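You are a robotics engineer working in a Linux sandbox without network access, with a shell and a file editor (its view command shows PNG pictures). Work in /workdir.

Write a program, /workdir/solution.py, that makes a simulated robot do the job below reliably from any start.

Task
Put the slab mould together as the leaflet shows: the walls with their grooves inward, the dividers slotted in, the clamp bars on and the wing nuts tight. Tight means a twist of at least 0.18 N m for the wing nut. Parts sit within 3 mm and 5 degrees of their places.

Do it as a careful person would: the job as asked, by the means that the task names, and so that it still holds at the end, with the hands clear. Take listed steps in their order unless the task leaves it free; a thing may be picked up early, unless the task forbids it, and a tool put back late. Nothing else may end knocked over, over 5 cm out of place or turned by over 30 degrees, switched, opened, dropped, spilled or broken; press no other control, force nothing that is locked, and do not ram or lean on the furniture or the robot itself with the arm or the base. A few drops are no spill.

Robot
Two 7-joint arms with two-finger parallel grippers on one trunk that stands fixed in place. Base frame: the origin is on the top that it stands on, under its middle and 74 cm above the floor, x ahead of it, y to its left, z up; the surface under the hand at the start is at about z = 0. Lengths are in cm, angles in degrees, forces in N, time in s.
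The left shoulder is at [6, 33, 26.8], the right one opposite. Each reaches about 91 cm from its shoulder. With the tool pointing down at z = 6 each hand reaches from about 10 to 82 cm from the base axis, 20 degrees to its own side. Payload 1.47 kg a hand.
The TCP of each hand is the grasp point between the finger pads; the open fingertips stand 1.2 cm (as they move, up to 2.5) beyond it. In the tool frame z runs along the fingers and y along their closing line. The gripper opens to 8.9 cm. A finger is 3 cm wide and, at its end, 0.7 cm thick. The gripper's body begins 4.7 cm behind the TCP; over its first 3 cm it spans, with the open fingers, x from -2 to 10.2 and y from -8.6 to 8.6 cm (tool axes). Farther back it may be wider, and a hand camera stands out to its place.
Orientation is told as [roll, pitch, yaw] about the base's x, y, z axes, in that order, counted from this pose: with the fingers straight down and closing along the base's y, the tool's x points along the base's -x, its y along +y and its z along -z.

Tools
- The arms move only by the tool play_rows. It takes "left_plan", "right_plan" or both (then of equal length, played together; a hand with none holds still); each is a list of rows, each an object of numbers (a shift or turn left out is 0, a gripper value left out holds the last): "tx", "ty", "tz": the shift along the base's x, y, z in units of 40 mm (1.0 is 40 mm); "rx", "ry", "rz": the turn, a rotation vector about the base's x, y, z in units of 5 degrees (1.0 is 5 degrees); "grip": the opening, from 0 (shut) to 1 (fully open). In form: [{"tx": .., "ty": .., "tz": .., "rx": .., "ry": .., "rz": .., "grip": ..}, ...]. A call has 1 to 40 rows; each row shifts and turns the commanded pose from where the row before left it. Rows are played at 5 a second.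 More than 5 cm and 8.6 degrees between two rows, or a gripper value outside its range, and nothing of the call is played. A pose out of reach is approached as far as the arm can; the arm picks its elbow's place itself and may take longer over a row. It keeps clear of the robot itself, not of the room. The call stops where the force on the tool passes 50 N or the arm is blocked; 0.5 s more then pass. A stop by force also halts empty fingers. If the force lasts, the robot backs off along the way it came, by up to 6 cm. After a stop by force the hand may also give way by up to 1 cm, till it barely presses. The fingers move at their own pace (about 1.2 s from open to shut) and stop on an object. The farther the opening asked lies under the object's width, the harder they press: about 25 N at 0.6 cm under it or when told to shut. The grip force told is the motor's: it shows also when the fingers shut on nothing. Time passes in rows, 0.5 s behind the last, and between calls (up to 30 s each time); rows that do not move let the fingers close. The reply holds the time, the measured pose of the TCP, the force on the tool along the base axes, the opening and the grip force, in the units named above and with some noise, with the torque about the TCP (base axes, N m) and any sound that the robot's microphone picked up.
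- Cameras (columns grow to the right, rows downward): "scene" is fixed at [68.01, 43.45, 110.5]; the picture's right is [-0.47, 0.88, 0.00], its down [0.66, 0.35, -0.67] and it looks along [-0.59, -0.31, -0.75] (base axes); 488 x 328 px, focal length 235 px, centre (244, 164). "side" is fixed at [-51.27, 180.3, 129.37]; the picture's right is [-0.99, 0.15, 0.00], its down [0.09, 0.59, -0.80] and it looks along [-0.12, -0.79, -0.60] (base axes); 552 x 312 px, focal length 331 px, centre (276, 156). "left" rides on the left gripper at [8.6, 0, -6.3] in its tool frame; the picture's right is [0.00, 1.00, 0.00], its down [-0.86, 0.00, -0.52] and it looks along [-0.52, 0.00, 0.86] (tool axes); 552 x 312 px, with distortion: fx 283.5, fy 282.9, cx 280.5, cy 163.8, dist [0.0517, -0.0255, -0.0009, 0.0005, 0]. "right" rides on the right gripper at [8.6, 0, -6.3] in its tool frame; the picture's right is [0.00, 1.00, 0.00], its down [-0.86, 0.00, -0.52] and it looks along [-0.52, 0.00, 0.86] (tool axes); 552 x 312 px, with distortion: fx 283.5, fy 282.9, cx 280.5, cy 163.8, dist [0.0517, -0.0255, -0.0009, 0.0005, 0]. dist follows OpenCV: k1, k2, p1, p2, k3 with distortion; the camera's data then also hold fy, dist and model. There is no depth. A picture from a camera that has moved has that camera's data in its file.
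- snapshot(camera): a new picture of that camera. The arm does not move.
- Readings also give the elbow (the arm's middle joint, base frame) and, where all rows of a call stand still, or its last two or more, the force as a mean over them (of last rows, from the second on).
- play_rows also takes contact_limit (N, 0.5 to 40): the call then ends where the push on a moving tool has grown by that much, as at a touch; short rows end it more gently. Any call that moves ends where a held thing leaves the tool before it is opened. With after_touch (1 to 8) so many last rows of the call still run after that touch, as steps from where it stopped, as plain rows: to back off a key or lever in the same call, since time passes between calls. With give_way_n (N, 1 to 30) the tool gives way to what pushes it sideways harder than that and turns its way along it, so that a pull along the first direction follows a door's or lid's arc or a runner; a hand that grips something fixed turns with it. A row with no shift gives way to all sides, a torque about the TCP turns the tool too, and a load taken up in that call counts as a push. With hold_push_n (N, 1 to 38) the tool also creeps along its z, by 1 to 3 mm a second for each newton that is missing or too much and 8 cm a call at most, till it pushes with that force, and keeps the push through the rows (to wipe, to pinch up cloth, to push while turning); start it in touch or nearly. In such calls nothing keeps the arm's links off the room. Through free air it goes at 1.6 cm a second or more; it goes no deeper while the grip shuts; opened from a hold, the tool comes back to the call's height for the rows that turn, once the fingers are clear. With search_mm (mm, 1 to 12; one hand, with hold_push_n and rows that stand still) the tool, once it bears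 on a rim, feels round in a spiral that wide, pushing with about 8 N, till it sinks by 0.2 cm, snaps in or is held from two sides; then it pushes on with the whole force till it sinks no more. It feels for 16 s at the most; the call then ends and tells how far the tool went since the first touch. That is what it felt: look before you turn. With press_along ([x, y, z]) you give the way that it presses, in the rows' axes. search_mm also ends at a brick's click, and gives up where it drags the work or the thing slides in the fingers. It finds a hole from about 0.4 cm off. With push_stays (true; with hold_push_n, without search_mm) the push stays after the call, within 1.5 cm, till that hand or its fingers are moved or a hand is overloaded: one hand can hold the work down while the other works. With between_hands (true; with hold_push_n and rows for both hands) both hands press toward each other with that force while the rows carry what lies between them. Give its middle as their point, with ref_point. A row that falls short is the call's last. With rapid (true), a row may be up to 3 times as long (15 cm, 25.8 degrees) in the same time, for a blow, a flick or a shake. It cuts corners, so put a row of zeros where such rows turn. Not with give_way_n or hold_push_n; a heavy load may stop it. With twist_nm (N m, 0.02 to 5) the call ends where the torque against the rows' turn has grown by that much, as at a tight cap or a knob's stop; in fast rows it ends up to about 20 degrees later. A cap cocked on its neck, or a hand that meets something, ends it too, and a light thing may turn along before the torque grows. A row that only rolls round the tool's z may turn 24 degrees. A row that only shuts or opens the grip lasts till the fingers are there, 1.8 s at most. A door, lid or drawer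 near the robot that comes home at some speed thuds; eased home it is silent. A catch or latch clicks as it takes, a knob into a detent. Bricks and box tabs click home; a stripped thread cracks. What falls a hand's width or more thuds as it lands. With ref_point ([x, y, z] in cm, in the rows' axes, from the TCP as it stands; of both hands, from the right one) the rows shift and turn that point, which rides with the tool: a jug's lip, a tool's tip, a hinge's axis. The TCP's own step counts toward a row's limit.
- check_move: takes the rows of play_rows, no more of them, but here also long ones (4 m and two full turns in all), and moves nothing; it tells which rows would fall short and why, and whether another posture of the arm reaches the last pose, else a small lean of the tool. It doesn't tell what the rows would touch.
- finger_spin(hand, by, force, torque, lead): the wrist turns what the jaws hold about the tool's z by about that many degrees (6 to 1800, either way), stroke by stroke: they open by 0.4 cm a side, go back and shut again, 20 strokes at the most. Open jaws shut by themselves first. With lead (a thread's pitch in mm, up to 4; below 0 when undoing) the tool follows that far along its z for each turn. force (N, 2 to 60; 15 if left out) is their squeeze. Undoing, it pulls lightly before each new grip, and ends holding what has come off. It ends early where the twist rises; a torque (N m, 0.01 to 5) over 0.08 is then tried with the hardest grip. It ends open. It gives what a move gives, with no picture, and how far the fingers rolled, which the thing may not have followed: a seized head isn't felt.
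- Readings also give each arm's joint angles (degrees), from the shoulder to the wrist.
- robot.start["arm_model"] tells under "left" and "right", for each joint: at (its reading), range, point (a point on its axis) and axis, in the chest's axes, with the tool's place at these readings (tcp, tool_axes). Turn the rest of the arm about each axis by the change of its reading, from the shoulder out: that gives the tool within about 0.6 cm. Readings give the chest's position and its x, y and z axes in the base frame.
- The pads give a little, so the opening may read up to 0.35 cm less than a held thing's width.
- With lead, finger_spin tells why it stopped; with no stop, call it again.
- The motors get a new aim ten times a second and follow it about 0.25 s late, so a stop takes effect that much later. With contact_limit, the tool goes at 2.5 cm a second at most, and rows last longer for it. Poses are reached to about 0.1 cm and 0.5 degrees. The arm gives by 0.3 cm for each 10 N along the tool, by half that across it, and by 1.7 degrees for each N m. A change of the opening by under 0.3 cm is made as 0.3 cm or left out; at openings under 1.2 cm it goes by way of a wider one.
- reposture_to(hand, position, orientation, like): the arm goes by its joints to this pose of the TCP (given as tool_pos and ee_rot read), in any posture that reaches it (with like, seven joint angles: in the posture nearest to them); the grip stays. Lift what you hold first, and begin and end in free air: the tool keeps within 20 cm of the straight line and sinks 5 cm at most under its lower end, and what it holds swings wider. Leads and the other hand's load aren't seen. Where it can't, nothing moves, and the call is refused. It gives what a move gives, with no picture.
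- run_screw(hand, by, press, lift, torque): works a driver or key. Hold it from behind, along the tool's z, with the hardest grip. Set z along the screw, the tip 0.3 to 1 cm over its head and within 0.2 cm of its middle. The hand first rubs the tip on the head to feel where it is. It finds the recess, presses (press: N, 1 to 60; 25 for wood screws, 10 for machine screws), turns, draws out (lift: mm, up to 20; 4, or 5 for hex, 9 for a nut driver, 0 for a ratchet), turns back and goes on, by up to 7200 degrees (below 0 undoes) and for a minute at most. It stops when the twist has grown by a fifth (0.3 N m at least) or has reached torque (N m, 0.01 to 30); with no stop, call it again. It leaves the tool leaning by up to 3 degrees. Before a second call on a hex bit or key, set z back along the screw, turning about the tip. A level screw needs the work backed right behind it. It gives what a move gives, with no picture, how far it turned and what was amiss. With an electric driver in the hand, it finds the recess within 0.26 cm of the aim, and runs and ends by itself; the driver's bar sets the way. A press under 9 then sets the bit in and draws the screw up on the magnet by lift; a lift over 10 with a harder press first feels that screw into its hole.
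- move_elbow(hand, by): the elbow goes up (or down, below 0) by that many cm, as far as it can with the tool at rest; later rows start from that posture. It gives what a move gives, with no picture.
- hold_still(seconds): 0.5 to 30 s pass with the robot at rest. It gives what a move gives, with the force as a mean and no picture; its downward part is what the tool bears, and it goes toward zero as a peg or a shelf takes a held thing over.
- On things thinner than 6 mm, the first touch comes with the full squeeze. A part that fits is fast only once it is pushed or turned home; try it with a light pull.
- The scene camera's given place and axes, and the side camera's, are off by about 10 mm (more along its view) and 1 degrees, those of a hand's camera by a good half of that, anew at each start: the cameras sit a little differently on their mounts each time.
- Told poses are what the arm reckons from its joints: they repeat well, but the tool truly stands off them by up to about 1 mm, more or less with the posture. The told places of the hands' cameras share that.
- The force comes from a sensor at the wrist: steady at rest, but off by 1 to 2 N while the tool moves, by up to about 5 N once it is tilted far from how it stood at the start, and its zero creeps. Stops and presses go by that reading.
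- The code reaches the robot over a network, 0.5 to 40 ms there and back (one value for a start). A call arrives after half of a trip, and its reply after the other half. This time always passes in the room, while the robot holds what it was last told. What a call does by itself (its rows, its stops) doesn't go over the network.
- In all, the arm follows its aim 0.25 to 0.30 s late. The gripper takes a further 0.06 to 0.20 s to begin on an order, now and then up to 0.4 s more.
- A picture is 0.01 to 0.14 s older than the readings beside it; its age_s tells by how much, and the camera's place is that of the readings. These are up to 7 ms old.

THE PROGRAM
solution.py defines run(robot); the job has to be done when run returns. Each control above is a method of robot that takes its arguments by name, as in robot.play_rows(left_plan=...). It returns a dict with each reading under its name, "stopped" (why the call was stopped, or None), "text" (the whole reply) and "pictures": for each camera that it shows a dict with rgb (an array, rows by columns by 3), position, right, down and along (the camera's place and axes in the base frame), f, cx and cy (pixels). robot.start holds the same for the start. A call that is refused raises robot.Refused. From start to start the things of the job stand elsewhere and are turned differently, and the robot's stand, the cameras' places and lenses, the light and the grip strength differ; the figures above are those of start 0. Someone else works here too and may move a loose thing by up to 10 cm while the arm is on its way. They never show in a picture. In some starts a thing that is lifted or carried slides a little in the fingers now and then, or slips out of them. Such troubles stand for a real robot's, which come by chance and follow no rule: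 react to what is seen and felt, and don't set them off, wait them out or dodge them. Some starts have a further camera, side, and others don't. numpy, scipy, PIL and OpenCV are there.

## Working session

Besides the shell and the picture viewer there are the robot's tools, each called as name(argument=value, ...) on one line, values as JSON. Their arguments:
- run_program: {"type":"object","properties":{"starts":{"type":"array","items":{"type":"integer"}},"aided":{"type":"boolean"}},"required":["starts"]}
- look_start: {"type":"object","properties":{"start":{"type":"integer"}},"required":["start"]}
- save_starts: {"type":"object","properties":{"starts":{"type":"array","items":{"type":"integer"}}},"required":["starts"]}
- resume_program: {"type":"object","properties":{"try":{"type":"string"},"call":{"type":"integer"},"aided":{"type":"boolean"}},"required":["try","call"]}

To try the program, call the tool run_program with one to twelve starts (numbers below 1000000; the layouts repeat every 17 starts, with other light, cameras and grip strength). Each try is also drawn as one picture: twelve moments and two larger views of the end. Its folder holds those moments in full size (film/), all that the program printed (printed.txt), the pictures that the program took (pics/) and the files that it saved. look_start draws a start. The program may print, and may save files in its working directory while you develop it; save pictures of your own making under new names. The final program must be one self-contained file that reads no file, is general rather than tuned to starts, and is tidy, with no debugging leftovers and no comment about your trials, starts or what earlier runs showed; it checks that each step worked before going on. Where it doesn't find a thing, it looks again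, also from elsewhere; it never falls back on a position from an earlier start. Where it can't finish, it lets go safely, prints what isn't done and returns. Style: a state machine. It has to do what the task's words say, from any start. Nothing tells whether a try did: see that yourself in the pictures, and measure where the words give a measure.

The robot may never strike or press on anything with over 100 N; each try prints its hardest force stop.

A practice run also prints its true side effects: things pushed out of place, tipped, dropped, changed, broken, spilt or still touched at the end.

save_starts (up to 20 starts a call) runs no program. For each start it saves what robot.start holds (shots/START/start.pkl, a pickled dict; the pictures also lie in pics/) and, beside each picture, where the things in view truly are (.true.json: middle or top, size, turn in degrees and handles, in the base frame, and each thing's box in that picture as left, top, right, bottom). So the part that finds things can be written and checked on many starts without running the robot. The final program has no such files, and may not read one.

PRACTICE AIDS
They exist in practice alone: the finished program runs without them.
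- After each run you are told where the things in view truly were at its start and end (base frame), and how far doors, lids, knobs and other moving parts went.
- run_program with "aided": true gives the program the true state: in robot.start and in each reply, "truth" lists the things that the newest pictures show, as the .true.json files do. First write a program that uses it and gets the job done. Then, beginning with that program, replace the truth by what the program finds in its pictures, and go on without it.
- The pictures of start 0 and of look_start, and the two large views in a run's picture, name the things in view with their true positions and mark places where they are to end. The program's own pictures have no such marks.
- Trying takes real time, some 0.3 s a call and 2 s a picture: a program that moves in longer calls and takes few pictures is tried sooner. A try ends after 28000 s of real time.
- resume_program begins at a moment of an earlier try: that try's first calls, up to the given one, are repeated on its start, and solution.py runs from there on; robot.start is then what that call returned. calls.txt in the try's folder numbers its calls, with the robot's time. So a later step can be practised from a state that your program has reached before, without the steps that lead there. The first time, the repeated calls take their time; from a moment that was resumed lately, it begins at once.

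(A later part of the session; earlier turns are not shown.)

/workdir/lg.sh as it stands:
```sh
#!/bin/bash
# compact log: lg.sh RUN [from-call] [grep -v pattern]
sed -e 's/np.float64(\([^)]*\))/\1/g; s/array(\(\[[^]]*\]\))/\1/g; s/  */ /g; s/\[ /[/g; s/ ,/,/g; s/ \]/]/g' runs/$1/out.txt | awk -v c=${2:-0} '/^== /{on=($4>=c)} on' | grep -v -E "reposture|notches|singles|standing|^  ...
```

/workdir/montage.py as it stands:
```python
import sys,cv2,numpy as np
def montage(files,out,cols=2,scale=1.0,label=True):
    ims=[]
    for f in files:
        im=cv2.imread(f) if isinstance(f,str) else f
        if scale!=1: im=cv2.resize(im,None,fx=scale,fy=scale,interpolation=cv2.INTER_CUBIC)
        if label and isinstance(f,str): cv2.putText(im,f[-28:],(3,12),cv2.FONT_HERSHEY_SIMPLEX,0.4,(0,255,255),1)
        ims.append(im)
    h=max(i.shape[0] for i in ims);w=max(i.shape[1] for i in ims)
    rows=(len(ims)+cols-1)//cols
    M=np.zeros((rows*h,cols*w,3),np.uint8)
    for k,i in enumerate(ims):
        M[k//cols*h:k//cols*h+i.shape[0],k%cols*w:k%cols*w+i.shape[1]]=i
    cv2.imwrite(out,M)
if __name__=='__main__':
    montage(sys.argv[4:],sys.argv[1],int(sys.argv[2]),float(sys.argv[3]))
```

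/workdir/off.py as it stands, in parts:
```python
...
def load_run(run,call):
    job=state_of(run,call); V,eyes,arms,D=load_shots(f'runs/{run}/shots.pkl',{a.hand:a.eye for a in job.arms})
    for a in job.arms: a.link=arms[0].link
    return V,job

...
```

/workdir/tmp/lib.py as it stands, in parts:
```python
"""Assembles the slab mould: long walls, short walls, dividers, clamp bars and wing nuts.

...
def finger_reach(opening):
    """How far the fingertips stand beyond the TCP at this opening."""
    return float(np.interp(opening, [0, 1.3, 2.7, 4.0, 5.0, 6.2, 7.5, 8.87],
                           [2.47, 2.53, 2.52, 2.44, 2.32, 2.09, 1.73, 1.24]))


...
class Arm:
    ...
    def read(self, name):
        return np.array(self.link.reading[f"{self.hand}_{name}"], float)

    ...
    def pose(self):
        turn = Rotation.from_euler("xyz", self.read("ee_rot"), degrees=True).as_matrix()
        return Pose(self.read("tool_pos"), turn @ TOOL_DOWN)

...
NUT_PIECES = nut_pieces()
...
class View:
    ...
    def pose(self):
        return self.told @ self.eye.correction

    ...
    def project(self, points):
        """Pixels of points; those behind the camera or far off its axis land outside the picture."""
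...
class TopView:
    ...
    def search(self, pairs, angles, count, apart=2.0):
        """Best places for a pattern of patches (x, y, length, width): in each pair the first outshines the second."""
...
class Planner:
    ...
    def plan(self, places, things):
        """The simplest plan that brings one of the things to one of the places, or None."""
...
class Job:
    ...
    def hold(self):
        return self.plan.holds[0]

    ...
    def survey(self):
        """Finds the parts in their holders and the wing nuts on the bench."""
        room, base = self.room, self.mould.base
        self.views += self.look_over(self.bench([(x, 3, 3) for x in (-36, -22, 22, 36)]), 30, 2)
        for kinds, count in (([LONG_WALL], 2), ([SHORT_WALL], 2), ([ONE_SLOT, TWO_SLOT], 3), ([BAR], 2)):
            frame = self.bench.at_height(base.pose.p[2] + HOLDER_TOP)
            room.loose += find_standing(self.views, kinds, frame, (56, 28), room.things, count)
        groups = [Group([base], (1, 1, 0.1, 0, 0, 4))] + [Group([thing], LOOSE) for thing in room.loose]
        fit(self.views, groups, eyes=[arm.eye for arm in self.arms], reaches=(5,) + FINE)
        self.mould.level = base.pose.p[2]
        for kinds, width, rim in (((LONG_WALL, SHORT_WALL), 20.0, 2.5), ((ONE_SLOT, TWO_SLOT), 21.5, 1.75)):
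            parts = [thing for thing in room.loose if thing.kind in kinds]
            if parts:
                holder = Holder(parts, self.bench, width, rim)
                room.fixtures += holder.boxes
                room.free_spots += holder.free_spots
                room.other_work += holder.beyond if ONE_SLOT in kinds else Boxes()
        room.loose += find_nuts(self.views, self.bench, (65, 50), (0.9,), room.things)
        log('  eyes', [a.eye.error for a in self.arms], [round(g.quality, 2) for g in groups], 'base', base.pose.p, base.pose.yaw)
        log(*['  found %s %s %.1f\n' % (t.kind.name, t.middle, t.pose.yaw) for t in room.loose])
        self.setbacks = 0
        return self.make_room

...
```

```bash
cd /workdir; ls runs | tr '\n' ' '; cat > t50.py <<'E'
import sys,glob,re,subprocess
import numpy as np
for run in sorted(glob.glob(sys.argv[1])):
    txt=subprocess.run(['./lg.sh',run[5:]],capture_output=True,text=True,env={'W':'600','PATH':'/usr/bin:/bin'}).stdout
    blocks=re.split(r'(?m)^ ?plan ',txt)
    print('#',run)
    for b in blocks[1:]:
        if not b.startswith('wing nut'): continue
        head=b.split('\n')[0]
        mid=re.search(r'\[([^\]]*)\]',head).group(1)
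        holds=re.findall(r"\('(\w+)', \[([^\]]*)\], \[([^\]]*)\], ([\d.]+)",head)
        f=lambda s:np.array([float(x) for x in s.replace(',',' ').split()])
        call=re.search(r'== hover call (\d+)',b)
        g=re.search(r'gripped ([\d.]+) ([\d.]+)',b); d=re.search(r'down (\w+) \(\[([^\]]*)\]',b)
        tr=re.findall(r'TROUBLE (.*)',b); q=re.search(r'refit nut q ([\d.]+)',b)
        ev=[]
        for m in re.finditer(r'== (\w+) call|TROUBLE (.*)',b):
            if m.group(1): last=m.group(1)
            else: ev.append(last+':'+m.group(2).replace('the wing nut','').replace('the ','')[:22])
        p,z=f(holds[0][1]),f(holds[0][2])
        print(call and call.group(1),np.round(f(mid),1),''.join(h[0][0] for h in holds),'p',np.round(p,1),'z',np.round(z,2),'c',holds[0][3],'q',q and q.group(1),d and (d.group(1)[0],round(float(f(d.group(2))[2]),2)),g and (g.group(1),g.group(2)[:4]),ev, 'OK' if '== run_down' in b else '')
E
python t50.py 'runs/032*' | sed 's/  */ /g; s/\[ /[/g; s/ \]/]/g'
```

```text
002_start0 003_start0 004_start0 005_start0 006_start0 007_start0 008_start0 009_start0 010_start1 010_start13 011_start1 011_start13 012_start1 012_start13 013_start0 014_start0 015_start0 015_start2 016_start0 017_start0 018_start2 019_start2 020_start2 021_start2 022_start0 022_start1 022_start3 022_start4 022_start5 022_start6 022_start7 022_start8 023_start10 023_start11 023_start12 023_start13 023_start14 023_start15 023_start16 023_start9 024_start0 025_start13 026_start13 027_start1 027_start12 027_start15 027_start2 027_start3 027_start5 027_start6 027_start9 028_start17 028_start18 028_start19 028_start20 028_start21 028_start22 028_start23 028_start24 028_start25 028_start28 028_start30 028_start33 029_start35 029_start38 029_start39 029_start42 029_start43 029_start44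 029_start45 029_start46 029_start47 029_start48 029_start49 029_start50 030_start49 031_start49 032_start52 032_start53 032_start55 032_start56 032_start59 032_start60 032_start61 032_start62 032_start63 032_start64 032_start65 032_start67 # runs/032_start52
782 [31.3 -9.3 0.4] lr p [0.1 1.7 -0.1] z [-0.06 -0.9 0.42] c 0.1 q 0.91 ('F', 0.2) ('3.54', '3.53') [] OK
885 [42.4 2.7 0.3] lr p [-0.1 1.7 -0.2] z [0.04 -0.88 0.47] c 0.3 q 0.85 ('F', 0.23) ('3.54', '3.52') [] OK
1004 [26.9 -38.5 0.5] lr p [-0.1 2.3 0.6] z [0.03 -0.97 0.25] c 3.8 q 0.85 ('T', 0.21) ('2.28', '3.52') ['pick_up:fingers missed '] 
1020 [27.2 -38.4 0.6] lr p [-0. 2.3 0.6] z [0. -0.97 0.26] c 3.7 q 0.71 ('F', 0.24) ('2.28', '3.52') ['pick_up:fingers missed '] 
1031 [27.8 -39. 0.7] lr p [-0.3 1.9 0.1] z [0.13 -0.98 0.13] c 5.3 q 0.41 None None ['hover: is not where it was'] 
1055 [28.3 -39.5 0.6] r p [0.2 2. 0.2] z [0.11 -0.93 0.36] c 1.7 q 0.74 ('T', 0.08) ('1.67', '2.70') [] 
1083 [44.5 -15.6 1.4] lr p [-0.3 1.6 0.1] z [0.15 -0.93 0.35] c 0.5 q 0.87 ('T', 0.19) ('3.54', '3.54') [] OK
1204 [42.7 -50.2 0.5] r p [0.4 2.2 0.6] z [0.07 -0.98 0.16] c 1.1 q 0.86 ('T', 0.12) ('2.18', '2.67') [] 
1231 [44.5 -15.2 1.4] lr p [-0.3 1.7 0.1] z [0.14 -0.94 0.31] c 0.5 q 0.88 ('T', 0.24) ('3.54', '3.54') [] OK
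# runs/032_start53
670 [19.9 36.9 0.8] lr p [0.4 1.6 -0.8] z [-0.17 -0.86 0.48] c 5.5 q 0.78 ('T', 0.18) ('2.28', '3.54') ['pick_up:fingers missed '] 
687 [19.9 36.9 0.7] lr p [0.4 1.7 -0.8] z [-0.15 -0.87 0.47] c 8.4 q 0.73 ('F', 0.14) ('1.76', '3.53') ['pick_up:fingers missed '] 
696 [19.5 37.2 0.6] lr p [0.4 1.6 -0.9] z [-0.16 -0.85 0.5] c 11.6 q 0.54 ('T', 0.28) ('1.76', '3.54') ['pick_up:fingers missed '] 
707 [43.4 36.5 0.6] lr p [-0.1 1.8 -0.2] z [0.04 -0.95 0.3] c 1.3 q 0.84 ('T', 0.12) ('3.52', '3.52') ['set_level: slipped out of right '] 
766 [34.6 38.5 1.] l p [0. 0. 3.8] z [0. 0. -1.] c 0.3 q 0.75 ('F', 0.07) ('0.36', '0.37') [] OK
847 [3.5 19.7 0.6] l p [-0.3 2.4 0.5] z [0.31 -0.94 0.16] c 5.2 q 0.81 ('T', 0.24) ('1.73', '2.99') [] 
887 [33.7 -24.7 1.3] lr p [-0.3 1.7 0.2] z [0.13 -0.95 0.28] c 0.6 q 0.88 ('F', 0.15) ('3.55', '3.53') [] OK
1003 [19.2 37.6 0.7] l p [1.1 1.7 -0.2] z [-0.44 -0.68 0.58] c 4.0 q 0.46 None None ['hover: is not where it was'] 
1022 [18.5 37.6 0.6] l p [0. 2.1 0.1] z [0.11 -0.8 0.59] c 3.5 q 0.79 ('T', 0.12) ('1.12', '3.30') [] 
1064 [34.7 -24.8 1.3] lr p [-0.3 1.7 0.1] z [0.14 -0.94 0.32] c 0.6 q 0.87 ('T', 0.15) ('3.52', '3.54') [] OK
1199 [9.9 15.7 0.4] l p [0.1 1.9 -0.5] z [-0.04 -0.73 0.68] c 2.3 q 0.76 ('T', 0.19) ('1.68', '3.67') [] 
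1250 [34.8 -23.6 1.4] lr p [0.3 1.5 0.] z [-0.14 -0.9 0.42] c 0.6 q 0.89 ('T', 0.09) ('3.52', '3.55') ['seat: did not go in'] OK
# runs/032_start55
817 [18.9 19.6 1.3] rl p [-0.1 1.9 -0.5] z [0.03 -0.87 0.49] c 1.4 q 0.86 ('T', 0.15) ('3.47', '3.52') [] OK
916 [35.4 27.3 0.5] rl p [0.1 1.6 -0.1] z [-0.02 -0.9 0.43] c 0.8 q 0.87 ('T', -0.03) ('3.53', '3.52') ['pick_up: slipped out of right '] 
967 [35.7 26.4 0.6] rl p [-0.4 1.6 0.1] z [0.18 -0.91 0.37] c 0.8 q 0.87 ('T', 0.07) ('3.53', '3.56') [] OK
1159 [7.8 11.6 0.4] r p [0.2 2. -0.3] z [-0.28 -0.84 0.47] c 2.2 q 0.82 ('T', 0.03) ('1.2', '2.33') [] 
1206 [32.8 7.7 1.4] rl p [0.3 1.7 0.1] z [-0.13 -0.93 0.34] c 0.1 q 0.87 ('T', 0.05) ('3.56', '3.54') [] OK
1418 [1.1 10.4 0.6] r p [-0.4 2.3 0.4] z [0.63 -0.77 0.09] c 11.9 q 0.82 ('T', 0.01) ('1.12', '2.70') [] 
1465 [33.2 9. 1.4] lr p [-0.3 1.7 0.1] z [0.15 -0.94 0.31] c 1.8 q 0.90 ('T', -0.23) ('2.27', '3.54') ['pick_up:fingers missed '] 
1476 [33.1 9. 1.4] lr p [-0.4 1.9 -0.] z [0.15 -0.85 0.5] c 2.6 q 0.81 ('T', -0.01) ('2.24', '3.54') ['pick_up:fingers missed '] 
1488 [32.8 8.9 1.4] lr p [-0.2 1.6 0.] z [0.1 -0.92 0.37] c 4.8 q 0.84 None None [] 
1493 [34.2 9.4 1.5] r p [0.1 1.7 0.2] z [0.05 -0.88 0.46] c 0.0 q 0.78 ('T', -0.41) ('1.2', '2.97') [] 
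1538 [31.3 7.9 1.4] lr p [0.3 1.7 0.1] z [-0.14 -0.94 0.32] c 1.9 q 0.87 ('T', 0.12) ('3.56', '3.54') [] OK
# runs/032_start56
802 [12.5 15.6 0.5] rl p [0. 2. -0.] z [-0.02 -0.98 0.18] c 2.7 q 0.84 ('T', 0.17) ('3.52', '3.52') [] OK
911 [39. 25.6 0.6] rl p [-0.3 1.6 -0.] z [0.12 -0.9 0.41] c 0.9 q 0.87 ('T', 0.14) ('3.52', '3.55') [] OK
1082 [13.9 -4.1 0.5] lr p [0.1 2.2 0.4] z [-0.02 -0.77 0.64] c 3.5 q 0.82 ('T', -0.77) None ['reach_down:fingers met something '] 
1090 [13.9 -4.1 0.5] lr p [0.1 1.5 -1.] z [-0.02 -0.96 0.28] c 3.9 q 0.83 ('T', 0.13) ('3.47', '3.52') [] OK
1256 [6.2 13. 0.4] l p [-0.8 1.9 -0.4] z [0.23 -0.77 0.6] c 3.2 q 0.82 ('T', 0.06) ('1.15', '2.96') ['pick_up: slipped out of left h'] 
1277 [8.5 17.4 0.6] l p [-0.1 2.1 -0.1] z [0.17 -0.76 0.63] c 3.4 q 0.85 ('T', 0.06) ('1.13', '3.31') ['lay_down: slipped out of left h'] 
1306 [29.2 12.4 2.5] r p [0.8 1.3 0.5] z [-0.37 -0.88 0.29] c 0.0 q 0.88 ('F', 0.25) ('3.47', '3.55') [] 
1351 [35.2 9.7 1.4] lr p [-0.3 1.5 0.1] z [0.15 -0.92 0.37] c 1.7 q 0.89 ('T', 0.01) ('3.56', '3.55') [] OK
# runs/032_start59
594 [31.6 27.3 0.5] rl p [0.1 1.6 -0.2] z [-0.04 -0.88 0.47] c 0.7 q 0.86 ('T', 0.15) ('3.52', '3.52') [] OK
697 [22.2 19.5 1.3] lr p [0. 1.8 0.1] z [-0. -0.95 0.32] c 3.6 q 0.85 ('T', 0.13) ('3.56', '3.52') [] OK
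800 [15.1 25.5 0.5] l p [0.4 2.4 0.7] z [-0.41 -0.91 -0.06] c 5.9 q 0.81 ('T', 0.13) ('1.64', '3.34') [] 
833 [34.5 10.7 1.4] rl p [0.3 1.6 0.1] z [-0.14 -0.92 0.36] c 0.1 q 0.89 ('T', 0.04) ('3.52', '3.55') [] OK
941 [5.4 13.1 0.9] l p [1.1 1.5 -0.1] z [-0.37 -0.76 0.53] c 4.3 q 0.82 None None [] 
945 [5.6 13. 0.6] l p [0.4 2.1 0.6] z [-0.26 -0.96 0.13] c 5.1 q 0.83 ('T', 0.07) ('1.72', '3.59') [] 
972 [35.6 11.4 1.4] lr p [0.3 1.7 -0.] z [-0.12 -0.96 0.24] c 1.4 q 0.87 ('T', -0.01) ('2.24', '3.55') ['pick_up:fingers missed '] 
986 [35.5 11.4 1.4] lr p [0.3 1.8 -0.] z [-0.11 -0.97 0.22] c 1.4 q 0.61 ('T', 0.04) ('1.72', '3.54') ['pick_up:fingers missed '] 
998 [36. 10.9 1.4] lr p [0.1 2.2 0.7] z [-0.04 -0.96 0.27] c 1.8 q 0.32 None None ['hover: is not where it was'] 
1013 [36.6 10.4 1.3] lr p [-0. 1.8 -0.2] z [0.01 -0.96 0.27] c 1.3 q 0.85 ('T', 0.07) ('3.52', '3.52') [] OK
# runs/032_start60
969 [22.9 24.6 0.5] lr p [0.1 2.3 0.8] z [-0.04 -0.98 0.21] c 4.4 q 0.86 ('T', 0.14) ('3.52', '3.52') [] OK
1104 [15. -0.3 0.6] lr p [0.1 1.5 -0.9] z [-0.03 -0.97 0.23] c 2.4 q 0.85 ('T', 0.2) ('3.43', '3.52') [] OK
1243 [16.5 -6.7 0.6] lr p [0. 1.6 -0.1] z [-0.02 -0.89 0.46] c 1.4 q 0.86 ('T', 0.1) ('3.52', '3.52') [] OK
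1448 [7.4 17.8 0.8] l p [0.4 2.2 0.4] z [-0.49 -0.85 0.17] c 3.4 q 0.80 ('F', 0.29) ('1.61', '2.70') [] 
1486 [34.9 13. 1.4] lr p [0.3 1.9 -0.] z [-0.13 -0.86 0.5] c 1.4 q 0.90 ('T', 0.13) ('3.48', '3.54') [] OK
# runs/032_start61
687 [29.2 27.2 0.7] rl p [-0.2 1.5 -0.1] z [0.09 -0.88 0.46] c 0.8 q 0.86 ('T', 0.09) ('3.51', '3.54') ['pick_up: slipped out of right '] 
720 [29.2 27.5 0.7] rl p [-0.4 1.4 -0.6] z [0.21 -0.94 0.27] c 1.7 q 0.85 ('F', 0.17) ('3.51', '3.53') ['seat: did not go in', 'seat: did not go in'] 
1066 [35.8 7.5 2.] l p [0. 0. 3.8] z [0. 0. -1.] c 0.1 q 0.75 ('F', -0.0) ('0.36', '0.37') [] OK
1145 [9.3 14.2 0.6] lr p [-0. 1.7 -0.4] z [0.01 -0.74 0.67] c 2.4 q 0.83 ('T', 0.13) ('3.48', '3.52') [] OK
1270 [21.3 25.8 0.7] r p [0.2 1.9 -0.1] z [-0.3 -0.86 0.42] c 1.8 q 0.78 ('F', 0.17) ('1.2', '2.33') [] 
1308 [34.9 8.2 1.5] rl p [0.3 1.7 0.1] z [-0.14 -0.94 0.32] c 0.0 q 0.87 ('T', 0.21) ('3.57', '3.54') [] OK
1450 [12.3 20.8 0.7] l p [1. 1.9 -0.2] z [-0.38 -0.74 0.55] c 3.7 q 0.78 ('T', 0.21) ('2.13', '3.34') ['pick_up: slipped out of left h'] 
1471 [11.1 21.2 0.7] l p [0.7 2.2 0.6] z [-0.48 -0.87 0.11] c 4.0 q 0.82 ('T', 0.13) ('1.68', '2.98') [] 
1500 [35. 7.3 1.5] lr p [0.3 1.9 -0.] z [-0.13 -0.86 0.49] c 1.2 q 0.90 ('T', 0.19) ('3.48', '3.53') [] OK
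# runs/032_start62
765 [10.1 13.4 0.7] lr p [0.4 1.9 1.1] z [-0.19 -0.95 0.26] c 4.8 q 0.85 ('T', 0.15) ('3.51', '3.53') [] OK
889 [8.6 6.2 0.6] r p [0. 2.2 0.3] z [-0.26 -0.94 0.23] c 1.2 q 0.84 ('F', 0.27) ('1.6', '2.99') [] 
924 [36.2 8. 1.4] lr p [-0.4 1.8 0.1] z [0.17 -0.97 0.18] c 1.3 q 0.84 ('T', 0.0) ('1.56', '3.56') ['pick_up:fingers missed '] 
937 [36.2 8. 1.4] r p [-0.2 1.5 0.1] z [0.18 -0.9 0.39] c 0.0 q 0.83 None None [] 
948 [13.7 -13.1 0.5] l p [-0.2 2. -0.2] z [0.27 -0.85 0.45] c 1.4 q 0.80 ('T', 0.05) ('1.21', '2.33') ['lay_down: slipped out of left h'] 
999 [15.3 -7.9 0.6] l p [0.5 2. 0.3] z [0.04 -0.98 0.17] c 1.1 q 0.78 ('T', 0.13) ('2.11', '3.34') [] 
1045 [35.3 -3.2 1.4] lr p [0.3 1.6 0.1] z [-0.15 -0.93 0.35] c 0.4 q 0.87 ('T', 0.08) ('3.51', '3.55') [] OK
1183 [7.2 -9.8 0.5] l p [0.4 1.9 -0.2] z [-0.19 -0.75 0.64] c 2.0 q 0.82 ('T', 0.01) ('1.17', '3.32') [] 
1231 [36.2 -1.9 1.4] lr p [0.3 1.5 0.] z [-0.14 -0.9 0.42] c 0.4 q 0.91 ('T', 0.01) ('3.55', '3.55') ['seat: did not go in', 'seat: did not go in'] 
1513 [35.8 -2.5 1.9] r p [0. 0. 3.8] z [0. 0. -1.] c 0.8 q 0.67 ('F', 0.11) ('0.35', '0.37') ['choose:no way was found to fe', 'choose:no way was found to fe'] OK
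1616 [37.4 6.9 1.4] r p [0.1 1.7 0.2] z [-0.12 -0.9 0.43] c 0.0 q 0.85 ('T', 0.1) ('1.29', '2.69') [] 
1661 [35.6 7. 1.4] r p [0. 1.7 0.2] z [-0.15 -0.93 0.34] c 0.0 q 0.90 ('T', 0.19) ('3.55', '3.59') ['lay_down: slipped out of right '] 
1792 [37.9 -49.6 12.2] r p [-0.9 1.6 0.4] z [0.2 -0.92 0.32] c 0.7 q 0.00 None None ['hover: is not where it was'] 
1804 [36.5 -51.3 12.2] r p [-0.5 1.7 0.5] z [0.17 -0.93 0.32] c 0.5 q 0.00 None None ['hover: is not where it was', 'choose:no way was found to fe', 'choose:no way was found to fe', 'choose:no way was found to fe'] 
# runs/032_start63
# runs/032_start64
646 [19.3 66.6 0.8] lr p [0.3 1.9 -0.] z [-0.14 -0.86 0.5] c 1.3 q 0.82 ('T', 0.35) ('3.47', '3.54') ['hand_over: slipped out of left h'] 
675 [38.6 14. 1.5] r p [-0.5 -0.3 2.5] z [0.11 -0.05 -0.99] c 1.1 q None None None ['hover: is not where it was'] 
705 [38.6 14. 1.4] r p [0.5 0.3 2.5] z [-0.12 0.07 -0.99] c 1.1 q None None None ['hover: is not where it was'] 
736 [38.6 14. 1.5] r p [-0.5 -0.3 2.5] z [0.11 -0.05 -0.99] c 1.1 q None None None ['hover: is not where it was'] 
767 [38.6 14. 1.4] r p [-0.5 -0.3 2.5] z [0.12 -0.06 -0.99] c 1.1 q None None None ['hover: is not where it was'] 
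798 [38.6 14. 1.4] r p [-0.5 -0.3 2.5] z [0.09 -0.05 -1.] c 1.1 q None None None ['hover: is not where it was'] 
829 [38.6 14. 1.5] r p [-0.5 -0.3 2.5] z [0.12 -0.06 -0.99] c 1.1 q None None None ['hover: is not where it was'] 
860 [38.6 14. 1.5] r p [-0.5 -0.3 2.5] z [0.13 -0.04 -0.99] c 1.1 q None None None ['hover: is not where it was'] 
891 [38.6 14. 1.4] r p [-0.5 -0.3 2.5] z [0.13 -0.07 -0.99] c 1.1 q None None None ['hover: is not where it was'] 
# runs/032_start65
638 [31.5 47.8 0.5] lr p [0.1 1.7 -0.4] z [-0.04 -0.75 0.66] c 1.5 q 0.83 ('T', 0.0) ('3.47', '3.52') [] OK
736 [38.5 48.7 0.5] lr p [-0. 1.9 -0.2] z [0.02 -0.96 0.28] c 1.4 q 0.89 ('T', 0.03) ('3.51', '3.52') [] OK
861 [11.2 16.4 0.5] l p [0.4 2.2 0.3] z [-0.22 -0.91 0.35] c 2.3 q 0.82 ('T', 0.05) ('1.17', '2.97') [] 
910 [34.4 -13.8 1.4] lr p [0.3 1.5 0.] z [-0.14 -0.91 0.4] c 0.2 q 0.83 ('T', 0.04) ('3.51', '3.55') [] OK
1060 [18.9 37.6 1.] l p [-0.4 1.4 -0.1] z [0.42 -0.26 0.87] c 7.2 q 0.73 ('T', 0.01) ('3.55', '3.61') ['pick_up: slipped out of left h'] 
1087 [19. 37.8 12.9] l p [-0.2 1.9 -0.] z [0.11 -0.81 0.58] c 1.8 q 0.00 None None ['hover: is not where it was'] 
1103 [26.8 33.4 1.9] l p [0. 0. 3.8] z [0. 0. -1.] c 0.9 q 0.81 ('F', 0.01) ('0.35', '0.37') [] OK
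# runs/032_start67
741 [19.6 5. 0.6] lr p [0.4 1.8 -0.3] z [-0.19 -0.98 0.06] c 1.8 q 0.81 ('T', 0.19) ('3.51', '3.53') [] OK
871 [11. -18. 0.5] r p [0.1 2.2 -0.] z [-0.37 -0.86 0.34] c 3.4 q 0.83 ('T', 0.09) ('1.21', '2.69') ['pick_up: slipped out of right '] 
896 [9.7 -13.1 0.6] lr p [-0.4 1.9 0.] z [0.16 -0.97 0.17] c 3.4 q 0.82 ('T', 0.11) ('3.55', '3.55') ['set_level: slipped out of right '] 
956 [33.9 -11.9 1.4] l p [0. 1.7 0.2] z [-0.15 -0.93 0.34] c 0.1 q 0.88 ('T', -0.3) ('1.68', '3.59') [] 
1003 [36.5 -7.6 1.4] lr p [0.3 1.5 0.] z [-0.14 -0.91 0.39] c 0.0 q 0.89 ('T', 0.1) ('3.55', '3.55') ['set_level: slipped out of right '] 
1057 [40.3 -8.4 1.4] lr p [0. 2.1 0.9] z [-0.01 -0.94 0.35] c 0.6 q 0.84 ('T', -0.86) None ['reach_down:fingers met something '] 
1074 [40.3 -8.4 1.5] lr p [0.1 2.3 0.7] z [-0.04 -0.85 0.53] c 3.7 q 0.88 ('T', 0.23) ('3.51', '3.52') ['set_level: slipped out of right '] 
1124 [35.8 -3.5 1.4] lr p [0.3 1.7 0.1] z [-0.15 -0.94 0.32] c 0.2 q 0.92 ('T', 0.11) ('3.51', '3.54') [] OK
1232 [15.9 -2.3 0.4] l p [-0.4 2.1 -0.2] z [0.24 -0.76 0.6] c 1.3 q 0.88 ('T', 0.08) ('1.25', '2.96') [] 
1274 [35.4 -6.7 1.4] lr p [-0.3 1.6 0.2] z [0.16 -0.94 0.31] c 0.0 q 0.90 ('T', 0.08) ('3.51', '3.54') [] OK
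1398 [2.5 -18.1 0.3] r p [0.3 2.2 -0.3] z [0.4 -0.84 0.37] c 5.4 q 0.83 ('T', 0.07) ('1.13', '2.67') [] 
1427 [33.9 -3.2 1.4] l p [0.5 1.8 0.5] z [-0.13 -0.94 0.31] c 0.4 q 0.84 ('T', 0.1) ('2.11', '2.98') [] 
1469 [36.1 -7.6 1.4] lr p [0.3 1.6 0.1] z [-0.14 -0.93 0.33] c 0.0 q 0.89 ('T', 0.09) ('3.55', '3.54') ['hand_over: slipped out of left h'] 
1509 [34.6 -9.6 1.4] lr p [0.3 1.7 0.2] z [-0.14 -0.94 0.3] c 0.0 q 0.86 ('T', -0.22) ('2.26', '3.54') ['pick_up:fingers missed '] 
1528 [34.6 -9.6 1.4] lr p [0.3 1.7 0.1] z [-0.14 -0.94 0.31] c 0.0 q 0.82 ('T', -0.17) ('2.22', '3.54') ['pick_up:fingers missed '] 
1540 [34.3 -9.7 1.5] lr p [0.3 1.4 -0.4] z [-0.16 -0.92 0.36] c 3.3 q 0.75 ('T', -1.2) None ['reach_down:fingers met something '] 
1550 [34. -9.7 1.3] l p [0.3 1.6 0.] z [-0.05 -0.88 0.47] c 0.0 q 0.79 ('T', -0.05) ('3.59', '3.64') [] 
1589 [36. -7.2 1.4] lr p [0.2 1.6 0.1] z [-0.12 -0.93 0.36] c 0.0 q 0.91 ('T', 0.11) ('3.51', '3.54') ['hand_over: slipped out of left h'] 
1628 [39.7 -2.4 1.6] r p [-0.2 2.1 -0.1] z [0.02 -0.79 0.61] c 10.3 q 0.85 ('T', -0.04) ('0.0', '3.47') ['pick_up:fingers missed '] 
```

```bash
cd /workdir; cat t31.py; cat t30.py; cat show.py; cat exp5.py; W=230 ./lg.sh 032_start67 1495 "mould q|peck|   at|turned|regrip|nut\? 0.[01]" | head -50; grep -n "class Holder" -A45 src/*.py | cut -d- -f3- | head -70
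```

```text
exec(open('off.py').read())
run,name=sys.argv[1],sys.argv[2]
D=pickle.load(open(f'runs/{run}/shots.pkl','rb'))
for i in range(int(sys.argv[3]),min(int(sys.argv[4]),len(D['shots']))):
    s=D['shots'][i]; r=s['reading']; h=s['hand']; p=np.array(r[h+'_tool_pos'])
    ts=[t for t in r.get('truth',[]) if t['name']==name]
    t=min(ts,key=lambda t:np.linalg.norm(np.array(t['centre'])-p),default=None)
    print(i,s['tag'],h,p,r[h+'_ee_rot'],'w',r[h+'_gripper_width'],'gf',r[h+'_grasp_force'],t and (np.array(t['centre'])-p,t['yaw'],t['tilt'],t['foot_top_z']))
exec(open('off.py').read())
run,call,shot=sys.argv[1],int(sys.argv[2]),int(sys.argv[3])
V,job=load_run(run,call)
v=V[shot]
for t in v.truth: print(t['name'],t['centre'],t.get('turn'), {k:x for k,x in t.items() if k not in('name','centre','box','turn')})
m=job.mould
for t in m.things: print('EST',t.kind.name,t.middle,t.pose.yaw)
for a in job.arms:
    if a.held: 
        l=Thing(a.held.kind,v.tool@a.held.pose); print('HELD',l.middle,l.pose.yaw,a.held.pose.p)
        cv2.imwrite('tmp/m1.png',draw(v,m.things+[l],k=3))
import pickle,cv2,sys
sys.path.insert(0,'.')
from montage import montage
D=pickle.load(open(f'runs/{sys.argv[1]}/shots.pkl','rb'))
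k=float(sys.argv[2]); ims=[D['shots'][int(i)]['picture']['rgb'][...,::-1].copy() for i in sys.argv[3:]]
montage([cv2.resize(((i/255.)**.75*255).astype('uint8'),None,fx=k,fy=k,interpolation=cv2.INTER_CUBIC) for i in ims],'tmp/m1.png',2 if k>1 else 3)

def run(robot):
    if RESUME: CALLS[0]=RESUME[0]; job,state=load_state(robot,RESUME[1])
    else: job=Job(robot); state=job.look_around
    t0=time.time(); JOB[0]=job
    try:
        while state:
            save_state(job,state)
            TAG[0]=state.__name__; log('==',state.__name__,'call',CALLS[0],'real',round(time.time()-t0),'clock',job.arms[0].link.reading['clock'],'shot',len(SHOTS))
            if STOP(job,state): break
            try: state=state()
            except Trouble as trouble: state=job.setback(state,trouble)
        log('end',round(time.time()-t0),len(SHOTS),'setbacks',job.all_setbacks)
    except Exception:
        import traceback; log(traceback.format_exc()); print(traceback.format_exc())
    finally: dump(robot)
== choose call 1509 real 4122 clock 2872.8 shot 152
 plan wing nut [34.576 -9.637 1.393] [('left', [0.292, 1.703, 0.159], [-0.138, -0.944, 0.3], 0.0, None, 0), ('right', [0., 0., 3.787], [0., 0., -1.], 3.3, [-9., 11., 8.2], 150)] [[31.978, -2.92, 9.136]] None
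== hover call 1509 real 4123 clock 2872.8 shot 152
 refit nut q 0.86 1 ([-0.003, 0.049, 0.], [-0., -0., 0.215])
 relocated [34.58 -9.574 1.418] [0.001 0.058 0.039] [0.76 -0.461 0.028]
== reach_down call 1520 real 4143 clock 2904.3 shot 153
 down True ([-0.045, 0.029, -0.217], [-0.295, 0.052, -0.129])
== pick_up call 1523 real 4147 clock 2909.9 shot 153
 gripped 2.26 3.540236684080331 ([-0.145, 0.209, -0.697], [0.035, 0.197, -0.129])
 TROUBLE the fingers missed the wing nut
== regroup call 1526 real 4151 clock 2914.8 shot 153
== choose call 1528 real 4154 clock 2919.5 shot 153
 plan wing nut [34.58 -9.574 1.418] [('left', [0.301, 1.668, 0.143], [-0.144, -0.939, 0.313], 0.0, None, 0), ('right', [0., 0., 3.787], [0., 0., -1.], 3.3, [-9., 11., 8.2], 150)] [[31.977, -2.904, 9.162]] None
== hover call 1528 real 4154 clock 2919.5 shot 153
 refit nut q 0.82 1 ([-0.132, -0.086, -0.001], [-0., -0., -3.869])
 relocated [34.349 -9.726 1.462] [-0.141 -0.185 0.09] [2.481 -1.207 -5.756]
== reach_down call 1533 real 4162 clock 2930.7 shot 154
 down True ([-0.001, 0.075, -0.175], [0.04, -0.22, 0.108])
== pick_up call 1536 real 4165 clock 2936.4 shot 154
 gripped 2.22 3.5434933779510063 ([-0.091, 0.165, -0.725], [0.384, -0.112, 0.007])
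 TROUBLE the fingers missed the wing nut
== regroup call 1539 real 4169 clock 2941.1 shot 154
== choose call 1540 real 4171 clock 2944.6 shot 154
 plan wing nut [34.349 -9.726 1.462] [('left', [0.313, 1.387, -0.373], [-0.155, -0.921, 0.357], 3.3, None, 0), ('right', [0., 0., 3.787], [0., 0., -1.], 3.3, [-9., 11., 8.2], 150)] [[31.958, -2.997, 9.447]] None
== hover call 1540 real 4172 clock 2944.6 shot 154
 refit nut q 0.75 1 ([-0.476, -0.084, -0.], [0., 0., -3.565])
 relocated [33.952 -9.72 1.309] [-0.371 -0.058 -0.031] [8.567 3.886 0.234]
== reach_down call 1545 real 4179 clock 2956.1 shot 155
 down True ([-0.002, 0.033, -1.198], [-0.028, -0.096, -0.284])
 TROUBLE the fingers met something at the wing nut
== regroup call 1549 real 4184 clock 2962.3 shot 155
== choose call 1550 real 4186 clock 2965.7 shot 155
 plan wing nut [33.952 -9.72 1.309] [('left', [0.309, 1.553, 0.012], [-0.048, -0.879, 0.474], 0.0, None, 0)] [] [35.94 -7.643 3.339]
== hover call 1550 real 4193 clock 2965.7 shot 155
 refit nut q 0.79 1 ([-0.381, -0.032, -0.003], [0., 0., -3.389])
 relocated [34.054 -9.669 1.231] [0.138 0.028 -0.057] [2.11 2.63 -0.837]
== reach_down call 1554 real 4201 clock 2976.7 shot 156
 down True ([-0.053, 0.073, -0.046], [-0.074, -0.068, -0.146])
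== pick_up call 1557 real 4206 clock 2982.3 shot 156
 gripped 3.59 3.6400979478273046 ([-0.023, 0.003, -0.276], [-0.147, -0.135, -0.146])
== lay_down call 1561 real 4212 clock 2987.3 shot 156
== search_near call 1569 real 4233 clock 3007.1 shot 156
 nut? 0.50 q 0.85 [36.21 -7.61 0.9] [36.047 -7.222 1.385] 4
 nut? 0.27 q 0.40 [36.71 -11.61 8.5] [36.694 -12.362 10.582] 2
 nut? 0.24 q 0.26 [40.21 -7.36 8.5] [40.188 -7.244 8.764] 2
 nut? 0.24 q 0.23 [36.71 -3.36 8.5] [37.248 -3.146 9.418] 2
 nut? 0.23 q 0.25 [31.96 -6.11 8.5] [31.886 -5.772 9.582] 2
 find wing nut [35.96 -7.61 2.] [([36.047, -7.222, 1.385], [0.117, 0.926, -0.36])]
== choose call 1589 real 4265 clock 3051.1 shot 160
 plan wing nut [36.047 -7.222 1.385] [('left', [0.248, 1.625, 0.068], [-0.117, -0.926, 0.36], 0.0, None, 0), ('right', [0., 0., 3.787], [0., 0., -1.], 3.3, [-9., 11., 8.2], 150)] [[39.977, -2.876, 9.232]] None
src/f_find.py:177:class Holder:
    """The holder of a row of parts: a plate with pegs, which begins by the rim's width before the first part."""

    def __init__(self, parts, bench, width, rim):
        first = min(parts, key=lambda part: abs(bench.local(part.pose.p)[0]))
        frame = flat(*first.pose.p, heading(first.pose.R[:, 0] * np.sign(first.pose.R[:, 0] @ bench.R[:, 1])))
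        away = -np.sign(frame.local(bench.p)[1])
        near, far = -rim * away, (width - rim) * away
        self.boxes = Boxes.spanning((-17, 11, near, far, -HOLDER_TOP, -0.1)).placed(frame)
        for part in parts:
            half = part.kind.width / 2 + 0.65
            self.boxes += Boxes.spanning(*[(x - 0.75, x + 0.75, -half, half, 0, 1.1) for x in (-5.5, 5.5)]).placed(part.pose)
        self.free_spots = list(frame([(x, y, 0) for x in (-11.5, 0) for y in np.linspace(near, far, 5)[1:-1]]))
        self.beyond = Boxes.spanning((-22, 16, far + 3.5 * away, far + 60 * away, -HOLDER_TOP, 5.4)).placed(frame)
```

```bash
cd /workdir; cat > t51.py <<'E'
exec(open('off.py').read())
# t51.py RUN:call:shot ... crops of hover views with the estimate and the tool's goal
ims=[]
for a in sys.argv[1:]:
    run,call,shot=a.split(':'); run='032_start'+run if len(run)<4 else run; call,shot=int(call),int(shot)
    V,job=load_run(run,call); v=V[shot]; t=job.plan.thing
    T=[x for x in v.truth if 'nut' in x['name']]; T=min(T,key=lambda x:np.linalg.norm(np.array(x['centre'])-t.middle))
    print(a,'est',t.middle,t.pose.yaw,t.pose.R[2],'truth',{k:x for k,x in T.items() if k not in('box','name')})
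    k=5; c=v.project(t.middle).round().astype(int); h=45
    im=cv2.copyMakeBorder(v.rgb[...,::-1],h,h,h,h,0)[c[1]:c[1]+2*h,c[0]:c[0]+2*h]
    im=cv2.resize(((im/255.)**.75*255).astype(np.uint8),None,fx=k,fy=k,interpolation=cv2.INTER_CUBIC)
    f=lambda P:((v.project(P)-c+h+.5)*k-.5).round().astype(np.int32)
    for piece in t.pose(NUT_PIECES): cv2.polylines(im,[cv2.convexHull(f(piece))],True,(0,255,0),1)
    g=job.hold.grip
    if job.goal is not None:
        for s in(1,-1):
            P=job.goal([(x,s*(g.opening/2+y),finger_reach(g.opening)) for x,y in((-1.5,0),(1.5,0),(1.5,.7),(-1.5,.7))]); cv2.polylines(im,[f(P)],True,(0,0,255),1)
    ims.append(im)
montage(ims,'tmp/m1.png',3)
E
grep -h -E "^== reach_down call (1520|1533) " runs/032_start67/out.txt; grep -E "^== reach_down call (14[67].|148.) " runs/032_start55/out.txt;  grep -E "^== reach_down call (9[789].) " runs/032_start59/out.txt; grep -E "^== reach_down call (9[23].) " runs/032_start62/out.txt;  grep -E "^== reach_down call (10[12].) " runs/032_start52/out.txt; grep -E "^== reach_down call (6[79].) " runs/032_start53/out.txt
```

```text
== reach_down call 1520 real 4143 clock 2904.3 shot 153
== reach_down call 1533 real 4162 clock 2930.7 shot 154
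== reach_down call 1469 real 3830 clock 2617.8 shot 131
== reach_down call 1481 real 3851 clock 2643.0 shot 132
== reach_down call 978 real 2882 clock 1817.8 shot 107
== reach_down call 991 real 2906 clock 1843.6 shot 108
== reach_down call 929 real 2472 clock 1589.0 shot 92
== reach_down call 1013 real 2850 clock 1830.7 shot 102
== reach_down call 1025 real 2880 clock 1859.1 shot 103
== reach_down call 679 real 1731 clock 1168.8 shot 78
== reach_down call 690 real 1749 clock 1188.0 shot 79
== reach_down call 699 real 1768 clock 1204.9 shot 80
```

```bash
cd /workdir; python t51.py 67:1520:152 55:1469:130 59:978:106 62:929:91 52:1013:101 53:679:77 | sed 's/  */ /g'
```

```text
67:1520:152 est [34.58 -9.574 1.418] -10.02911476851465 [ 0.144 0.939 -0.313] truth {'centre': [34.6, -9.6, 1.4], 'size': [3.5, 1.7, 2.1], 'yaw': 170.0, 'tilt': 102, 'foot_top_z': [0.1, 2.8]}
55:1469:130 est [33.14 8.955 1.378] -171.59899742100546 [-0.156 0.939 -0.306] truth {'centre': [33.1, 8.9, 1.4], 'size': [3.5, 1.7, 2.1], 'yaw': -172.0, 'tilt': 102, 'foot_top_z': [0.1, 2.8]}
59:978:106 est [35.548 11.407 1.363] 119.21277418187657 [ 0.111 0.903 -0.414] truth {'centre': [35.5, 11.4, 1.4], 'size': [3.5, 1.7, 2.1], 'yaw': 120.0, 'tilt': 102, 'foot_top_z': [0.1, 2.8]}
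62:929:91 est [36.229 8.041 1.364] 121.57783686973421 [-0.178 0.904 -0.389] truth {'centre': [36.2, 8.1, 1.4], 'size': [3.5, 1.7, 2.1], 'yaw': 120.0, 'tilt': 102, 'foot_top_z': [0.1, 2.8]}
52:1013:101 est [ 27.193 -38.438 0.558] 160.99837832103867 [-0.001 0.891 -0.455] truth {'centre': [27.1, -38.5, 0.6], 'size': [3.5, 1.7, 2.1], 'yaw': 160.0, 'tilt': 115, 'foot_top_z': [-0.6, 1.8]}
53:679:77 est [19.907 36.871 0.656] -60.509727851055395 [ 0.156 0.949 -0.274] truth {'centre': [19.9, 36.7, 0.6], 'size': [3.5, 1.7, 2.1], 'yaw': -61.0, 'tilt': 102, 'foot_top_z': [-0.7, 2.0]}
```

View /workdir/tmp/m1.png

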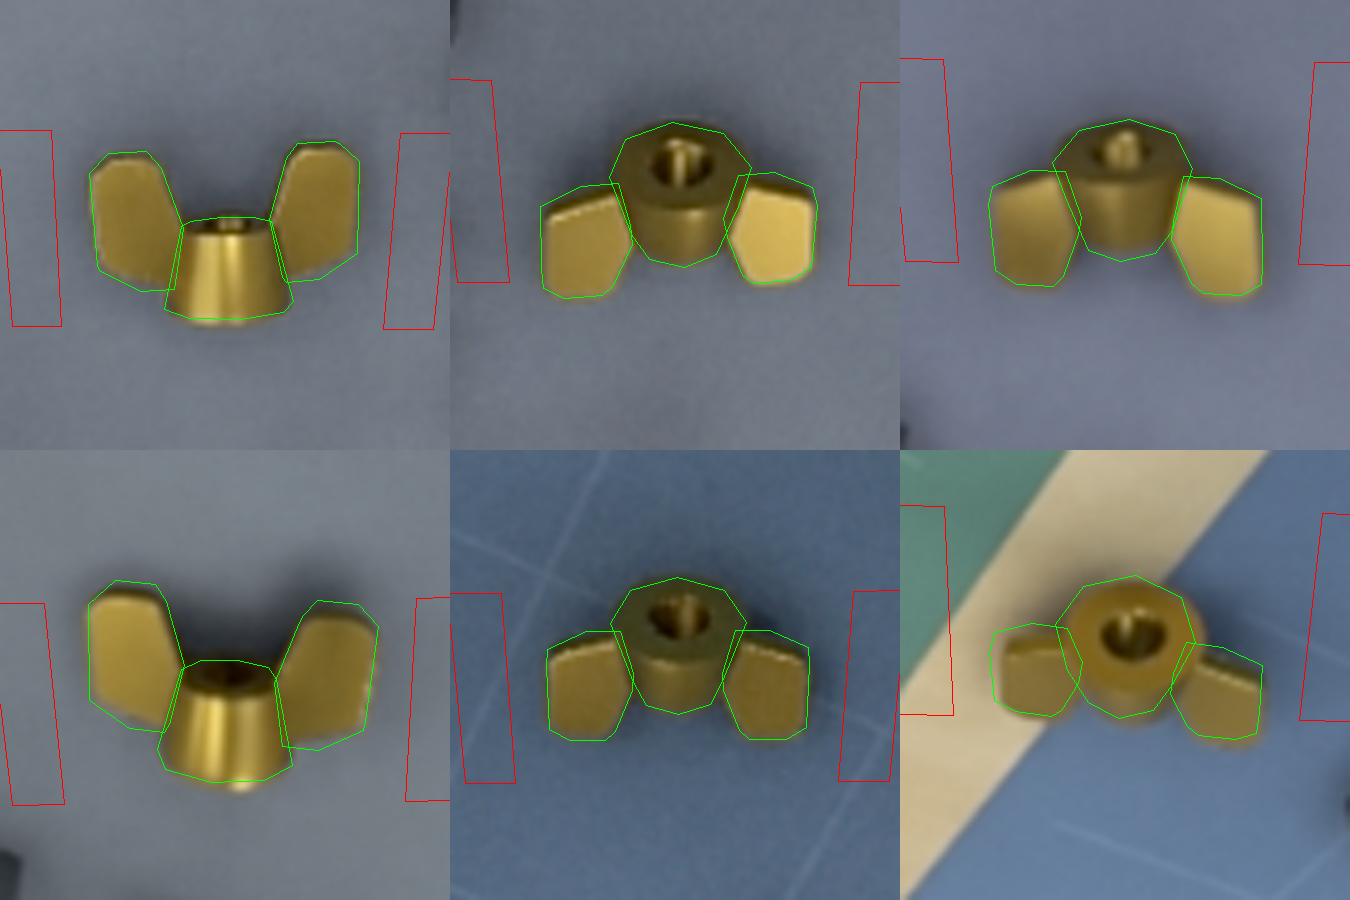

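```bash
cd /workdir; for s in 52 53 55 56 59 60 61 62 63 64 65 67; do echo -n "$s: "; ./lg.sh 032_start$s | grep -E "^ ?rest|slipped" | sed -E 's/^ ?rest (True|False) \[[^]]*\] (-?[0-9.]+).*/\2/; s/.*TROUBLE the (.*) slipped.*/[\1]/' | tr '\n' ' '; echo; done; for s in 67; do W=170 ./lg.sh 032_start$s 860 "mould q|peck|   at|turned|regrip|nut\?|^== |way " | grep -B4 -A3 slipped | head -90; done
```

```text
52: 0.022 -0.011 -0.092 -0.043 0.022 -0.032 -0.042 -0.043 0.037 -0.164 -0.114 -0.053 0.019 
53: 0.019 0.035 0.019 -0.018 0.382 -0.143 -0.053 -0.057 -0.078 [wing nut] 0.061 0.344 -0.002 0.052 0.185 
55: -0.02 [long wall] 0.006 0.271 0.058 -0.003 -0.101 -0.103 -0.116 0.036 -0.009 0.258 [wing nut] 0.079 0.34 0.328 
56: 0.673 0.014 0.332 0.052 0.212 0.506 -0.114 -0.114 -0.088 -0.209 -0.011 0.088 0.067 [wing nut] [wing nut] 0.015 
59: 0.004 -0.013 0.005 -0.017 -0.146 -0.114 -0.052 0.018 -0.048 0.194 0.026 0.167 0.033 
60: 0.035 0.241 [long wall] -0.066 -0.057 0.428 [short wall] -0.156 -0.024 0.278 0.28 0.1 0.068 [clamp bar] -0.024 0.015 0.033 0.049 0.315 0.073 
61: 0.008 0.656 0.001 -0.082 -0.118 -0.141 0.158 -0.014 -0.07 [wing nut] 0.134 0.066 0.114 0.018 0.285 [wing nut] 0.338 
62: 0.005 -0.014 -0.006 -0.007 -0.061 -0.128 -0.091 -0.176 0.035 -0.038 0.063 [wing nut] 0.061 0.33 0.254 0.115 [wing nut] 
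63: -0.012 0.031 -0.076 0.018 -0.004 -0.124 -0.016 -0.082 0.061 -0.035 -0.066 -0.016 -0.003 0.013 0.001 -0.078 0.012 -0.007 
64: -0.004 -0.049 -0.072 -0.034 -0.06 -0.101 -0.07 0.045 0.036 [wing nut] 
65: -0.004 0.063 0.038 0.003 -0.179 -0.128 -0.03 -0.014 -0.02 0.167 0.311 0.255 [wing nut] -0.017 
67: 2.166 -0.051 -0.002 0.016 -0.162 -0.018 -0.066 0.06 0.022 0.137 [wing nut] [wing nut] [wing nut] [wing nut] 0.13 0.043 [wing nut] [wing nut] 
 refit nut q 0.83 1 ([-0.041, -0.069, -0.001], [0., -0., 0.381])
 relocated [10.957 -18.093 0.492] [-0.08 -0.046 -0.064] [1.55 -4.05 -1.883]
 down True ([0.059, -0.037, 0.094], [-0.054, 0.125, -0.132])
 gripped 1.21 2.6925450602958705 ([0.019, -0.207, -0.326], [-0.183, 0.081, -0.193])
 TROUBLE the wing nut slipped out of the right hand
 from [60.7 -22.3 11. 170.4 6.7 54.7 -1.2] goal [10.93 -17.9 10.13] [70.15 -32.781 0. 167.233 1.434 68.313 3.114]
 at right [10.97 -17.87 10.09] [0.2 -22.8 -113.8] [60.8 -33. 10.1 167.1 6.6 68.5 -1.7] F [0.3 0.4 0.] T [-0.07 0.05 -0.03] w 0.0 21.0
 stopped in row 3 (right hand): the held thing left the tool; the commanded pose is now the measured one
--
 gripped 3.55 3.555919944023843 ([0.003, -0.045, -0.103], [0.223, 0.191, -0.124])
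 refit nut q 0.87 1 ([-0.008, -0., -0.234], [-1.68, 0.4, -1.347])
 reach (0, 0) ([0.005, -0.086, -0.113], [0.055, -0.142, -0.263])
 taken 0.39 ([0.9, 2.9, 3.4], [-0.12, 0.23, -0.1])
 TROUBLE the wing nut slipped out of the right hand
 from [12.5 -13.4 18.3 160.2 89.3 43.2 145.5] goal [33.935 -14.02 15.66] [14.112 -25.333 0. 161.029 57.746 49.222 103.291]
 at right [33.98 -14.02 15.69] [29.9 -30.5 40.9] [6.9 -25.4 6.7 160.7 60.3 51.8 101.6] F [0.3 0.6 0.3] T [-0.12 0.07 0.02] w 0.0 22.6
 heard: thud | stopped in row 14 (right hand): the held thing left the tool; the commanded pose is now the measured one
--
 gripped 3.55 3.554276921213553 ([-0.078, 0.016, -0.144], [0.288, -0.295, 0.305])
 refit nut q 0.85 1 ([0.023, 0.092, -0.05], [-2.145, -0.242, 0.688])
 reach (0, 0) ([-0.097, 0.059, 0.011], [-0.019, 0.096, -0.046])
 taken 0.35 ([-1.1, 2.2, 3.6], [-0.18, -0.09, 0.15])
 TROUBLE the wing nut slipped out of the right hand
 from [1.2 3.4 18.3 145.5 83.5 49.7 121.1] goal [40.374 -14.839 15.73] [7.563 -9.339 0. 146.831 56.95 55.656 78.471]
 at right [40.28 -11.82 15.72] [36.8 -32.8 38.3] [-2.4 -8.1 13.4 146.9 65.5 55.9 94.9] F [0.5 0.7 0.9] T [-0.17 0.08 0.03] w 0.0 22.2
 heard: thud | stopped in row 10 (right hand): the held thing left the tool; the commanded pose is now the measured one
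--
 gripped 3.51 3.528439920635164 ([-0.073, -0.048, 0.035], [-0.091, -0.041, 0.2])
 refit nut q 0.81 1 ([-0.001, -0.065, -0.083], [-0.213, 0.763, -0.53])
 reach (0, 0) ([-0.017, -0.081, -0.086], [0.114, 0.323, -0.087])
 taken 0.39 ([1.1, -0.4, 1.], [-0.27, 0.33, -0.06])
 TROUBLE the wing nut slipped out of the right hand
 from [2.5 -5.8 19.3 160.6 97.2 56. 117.1] goal [34.312 -15.263 15.662] [4.098 -18.087 0. 157.159 60.192 61.501 75.127]
 at right [33.41 -11.66 15.64] [47.3 -30.9 28.8] [-2.5 -18.3 12. 159.3 72.4 62.6 95.7] F [0.7 0.5 0.7] T [-0.16 0.11 0.06] w 0.0 22.9
 heard: thud | stopped in row 10 (right hand): the held thing left the tool; the commanded pose is now the measured one
--
 refit nut q 0.89 1 ([-0.018, -0.006, 0.], [-0., 0., 0.172])
 relocated [36.124 -7.625 1.384] [-0.026 -0.013 0.008] [0.414 -0.49 0.184]
 down True ([0.034, 0.044, 0.091], [-0.1, 0.1, -0.136])
 gripped 3.55 3.5446748624577102 ([0.024, 0.054, -0.119], [-0.099, 0.2, -0.136])
 TROUBLE the wing nut slipped out of the left hand
 from [30.6 17.1 24.3 118.7 -10. 46.1 60.8] goal [37.122 -5.726 10.52] [42.932 14.607 0. 122.257 34.077 46.821 -16.586]
 at left [35.82 -7.6 10.44] [0.4 -0.8 178.3] [29.7 17.2 24.9 118.7 -8.7 46.1 57.9] F [0. 0.2 0.9] T [-0.06 0.03 0.] w 0.0 22.3
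 stopped in row 1 (left hand): the held thing left the tool; the commanded pose is now the measured one
--
 refit nut q 0.91 1 ([-0., 0.011, -0.], [0., -0., -0.13])
 relocated [36.047 -7.205 1.382] [-0.008 0.011 -0.011] [0.351 0.635 -0.741]
 down True ([0.005, 0.009, 0.109], [-0.02, 0.098, -0.085])
 gripped 3.51 3.5431215330796686 ([0.005, 0.039, -0.091], [-0.02, 0.098, -0.085])
 TROUBLE the wing nut slipped out of the left hand
 from [33.1 12.1 3. 130.6 64. 44.7 8.9] goal [39.762 -1.921 10.642] [34.939 7.07 0. 142.401 108.321 39.382 28.571]
 at left [39.75 -1.94 10.72] [11.7 -54.6 -96.6] [30.4 7.1 4.5 142.2 107.1 39.1 28.] F [0.9 -1.9 0.7] T [0.21 0.11 -0.08] w 0.0 10.9
 stopped in row 12 (left hand): the held thing left the tool; the commanded pose is now the measured one
```

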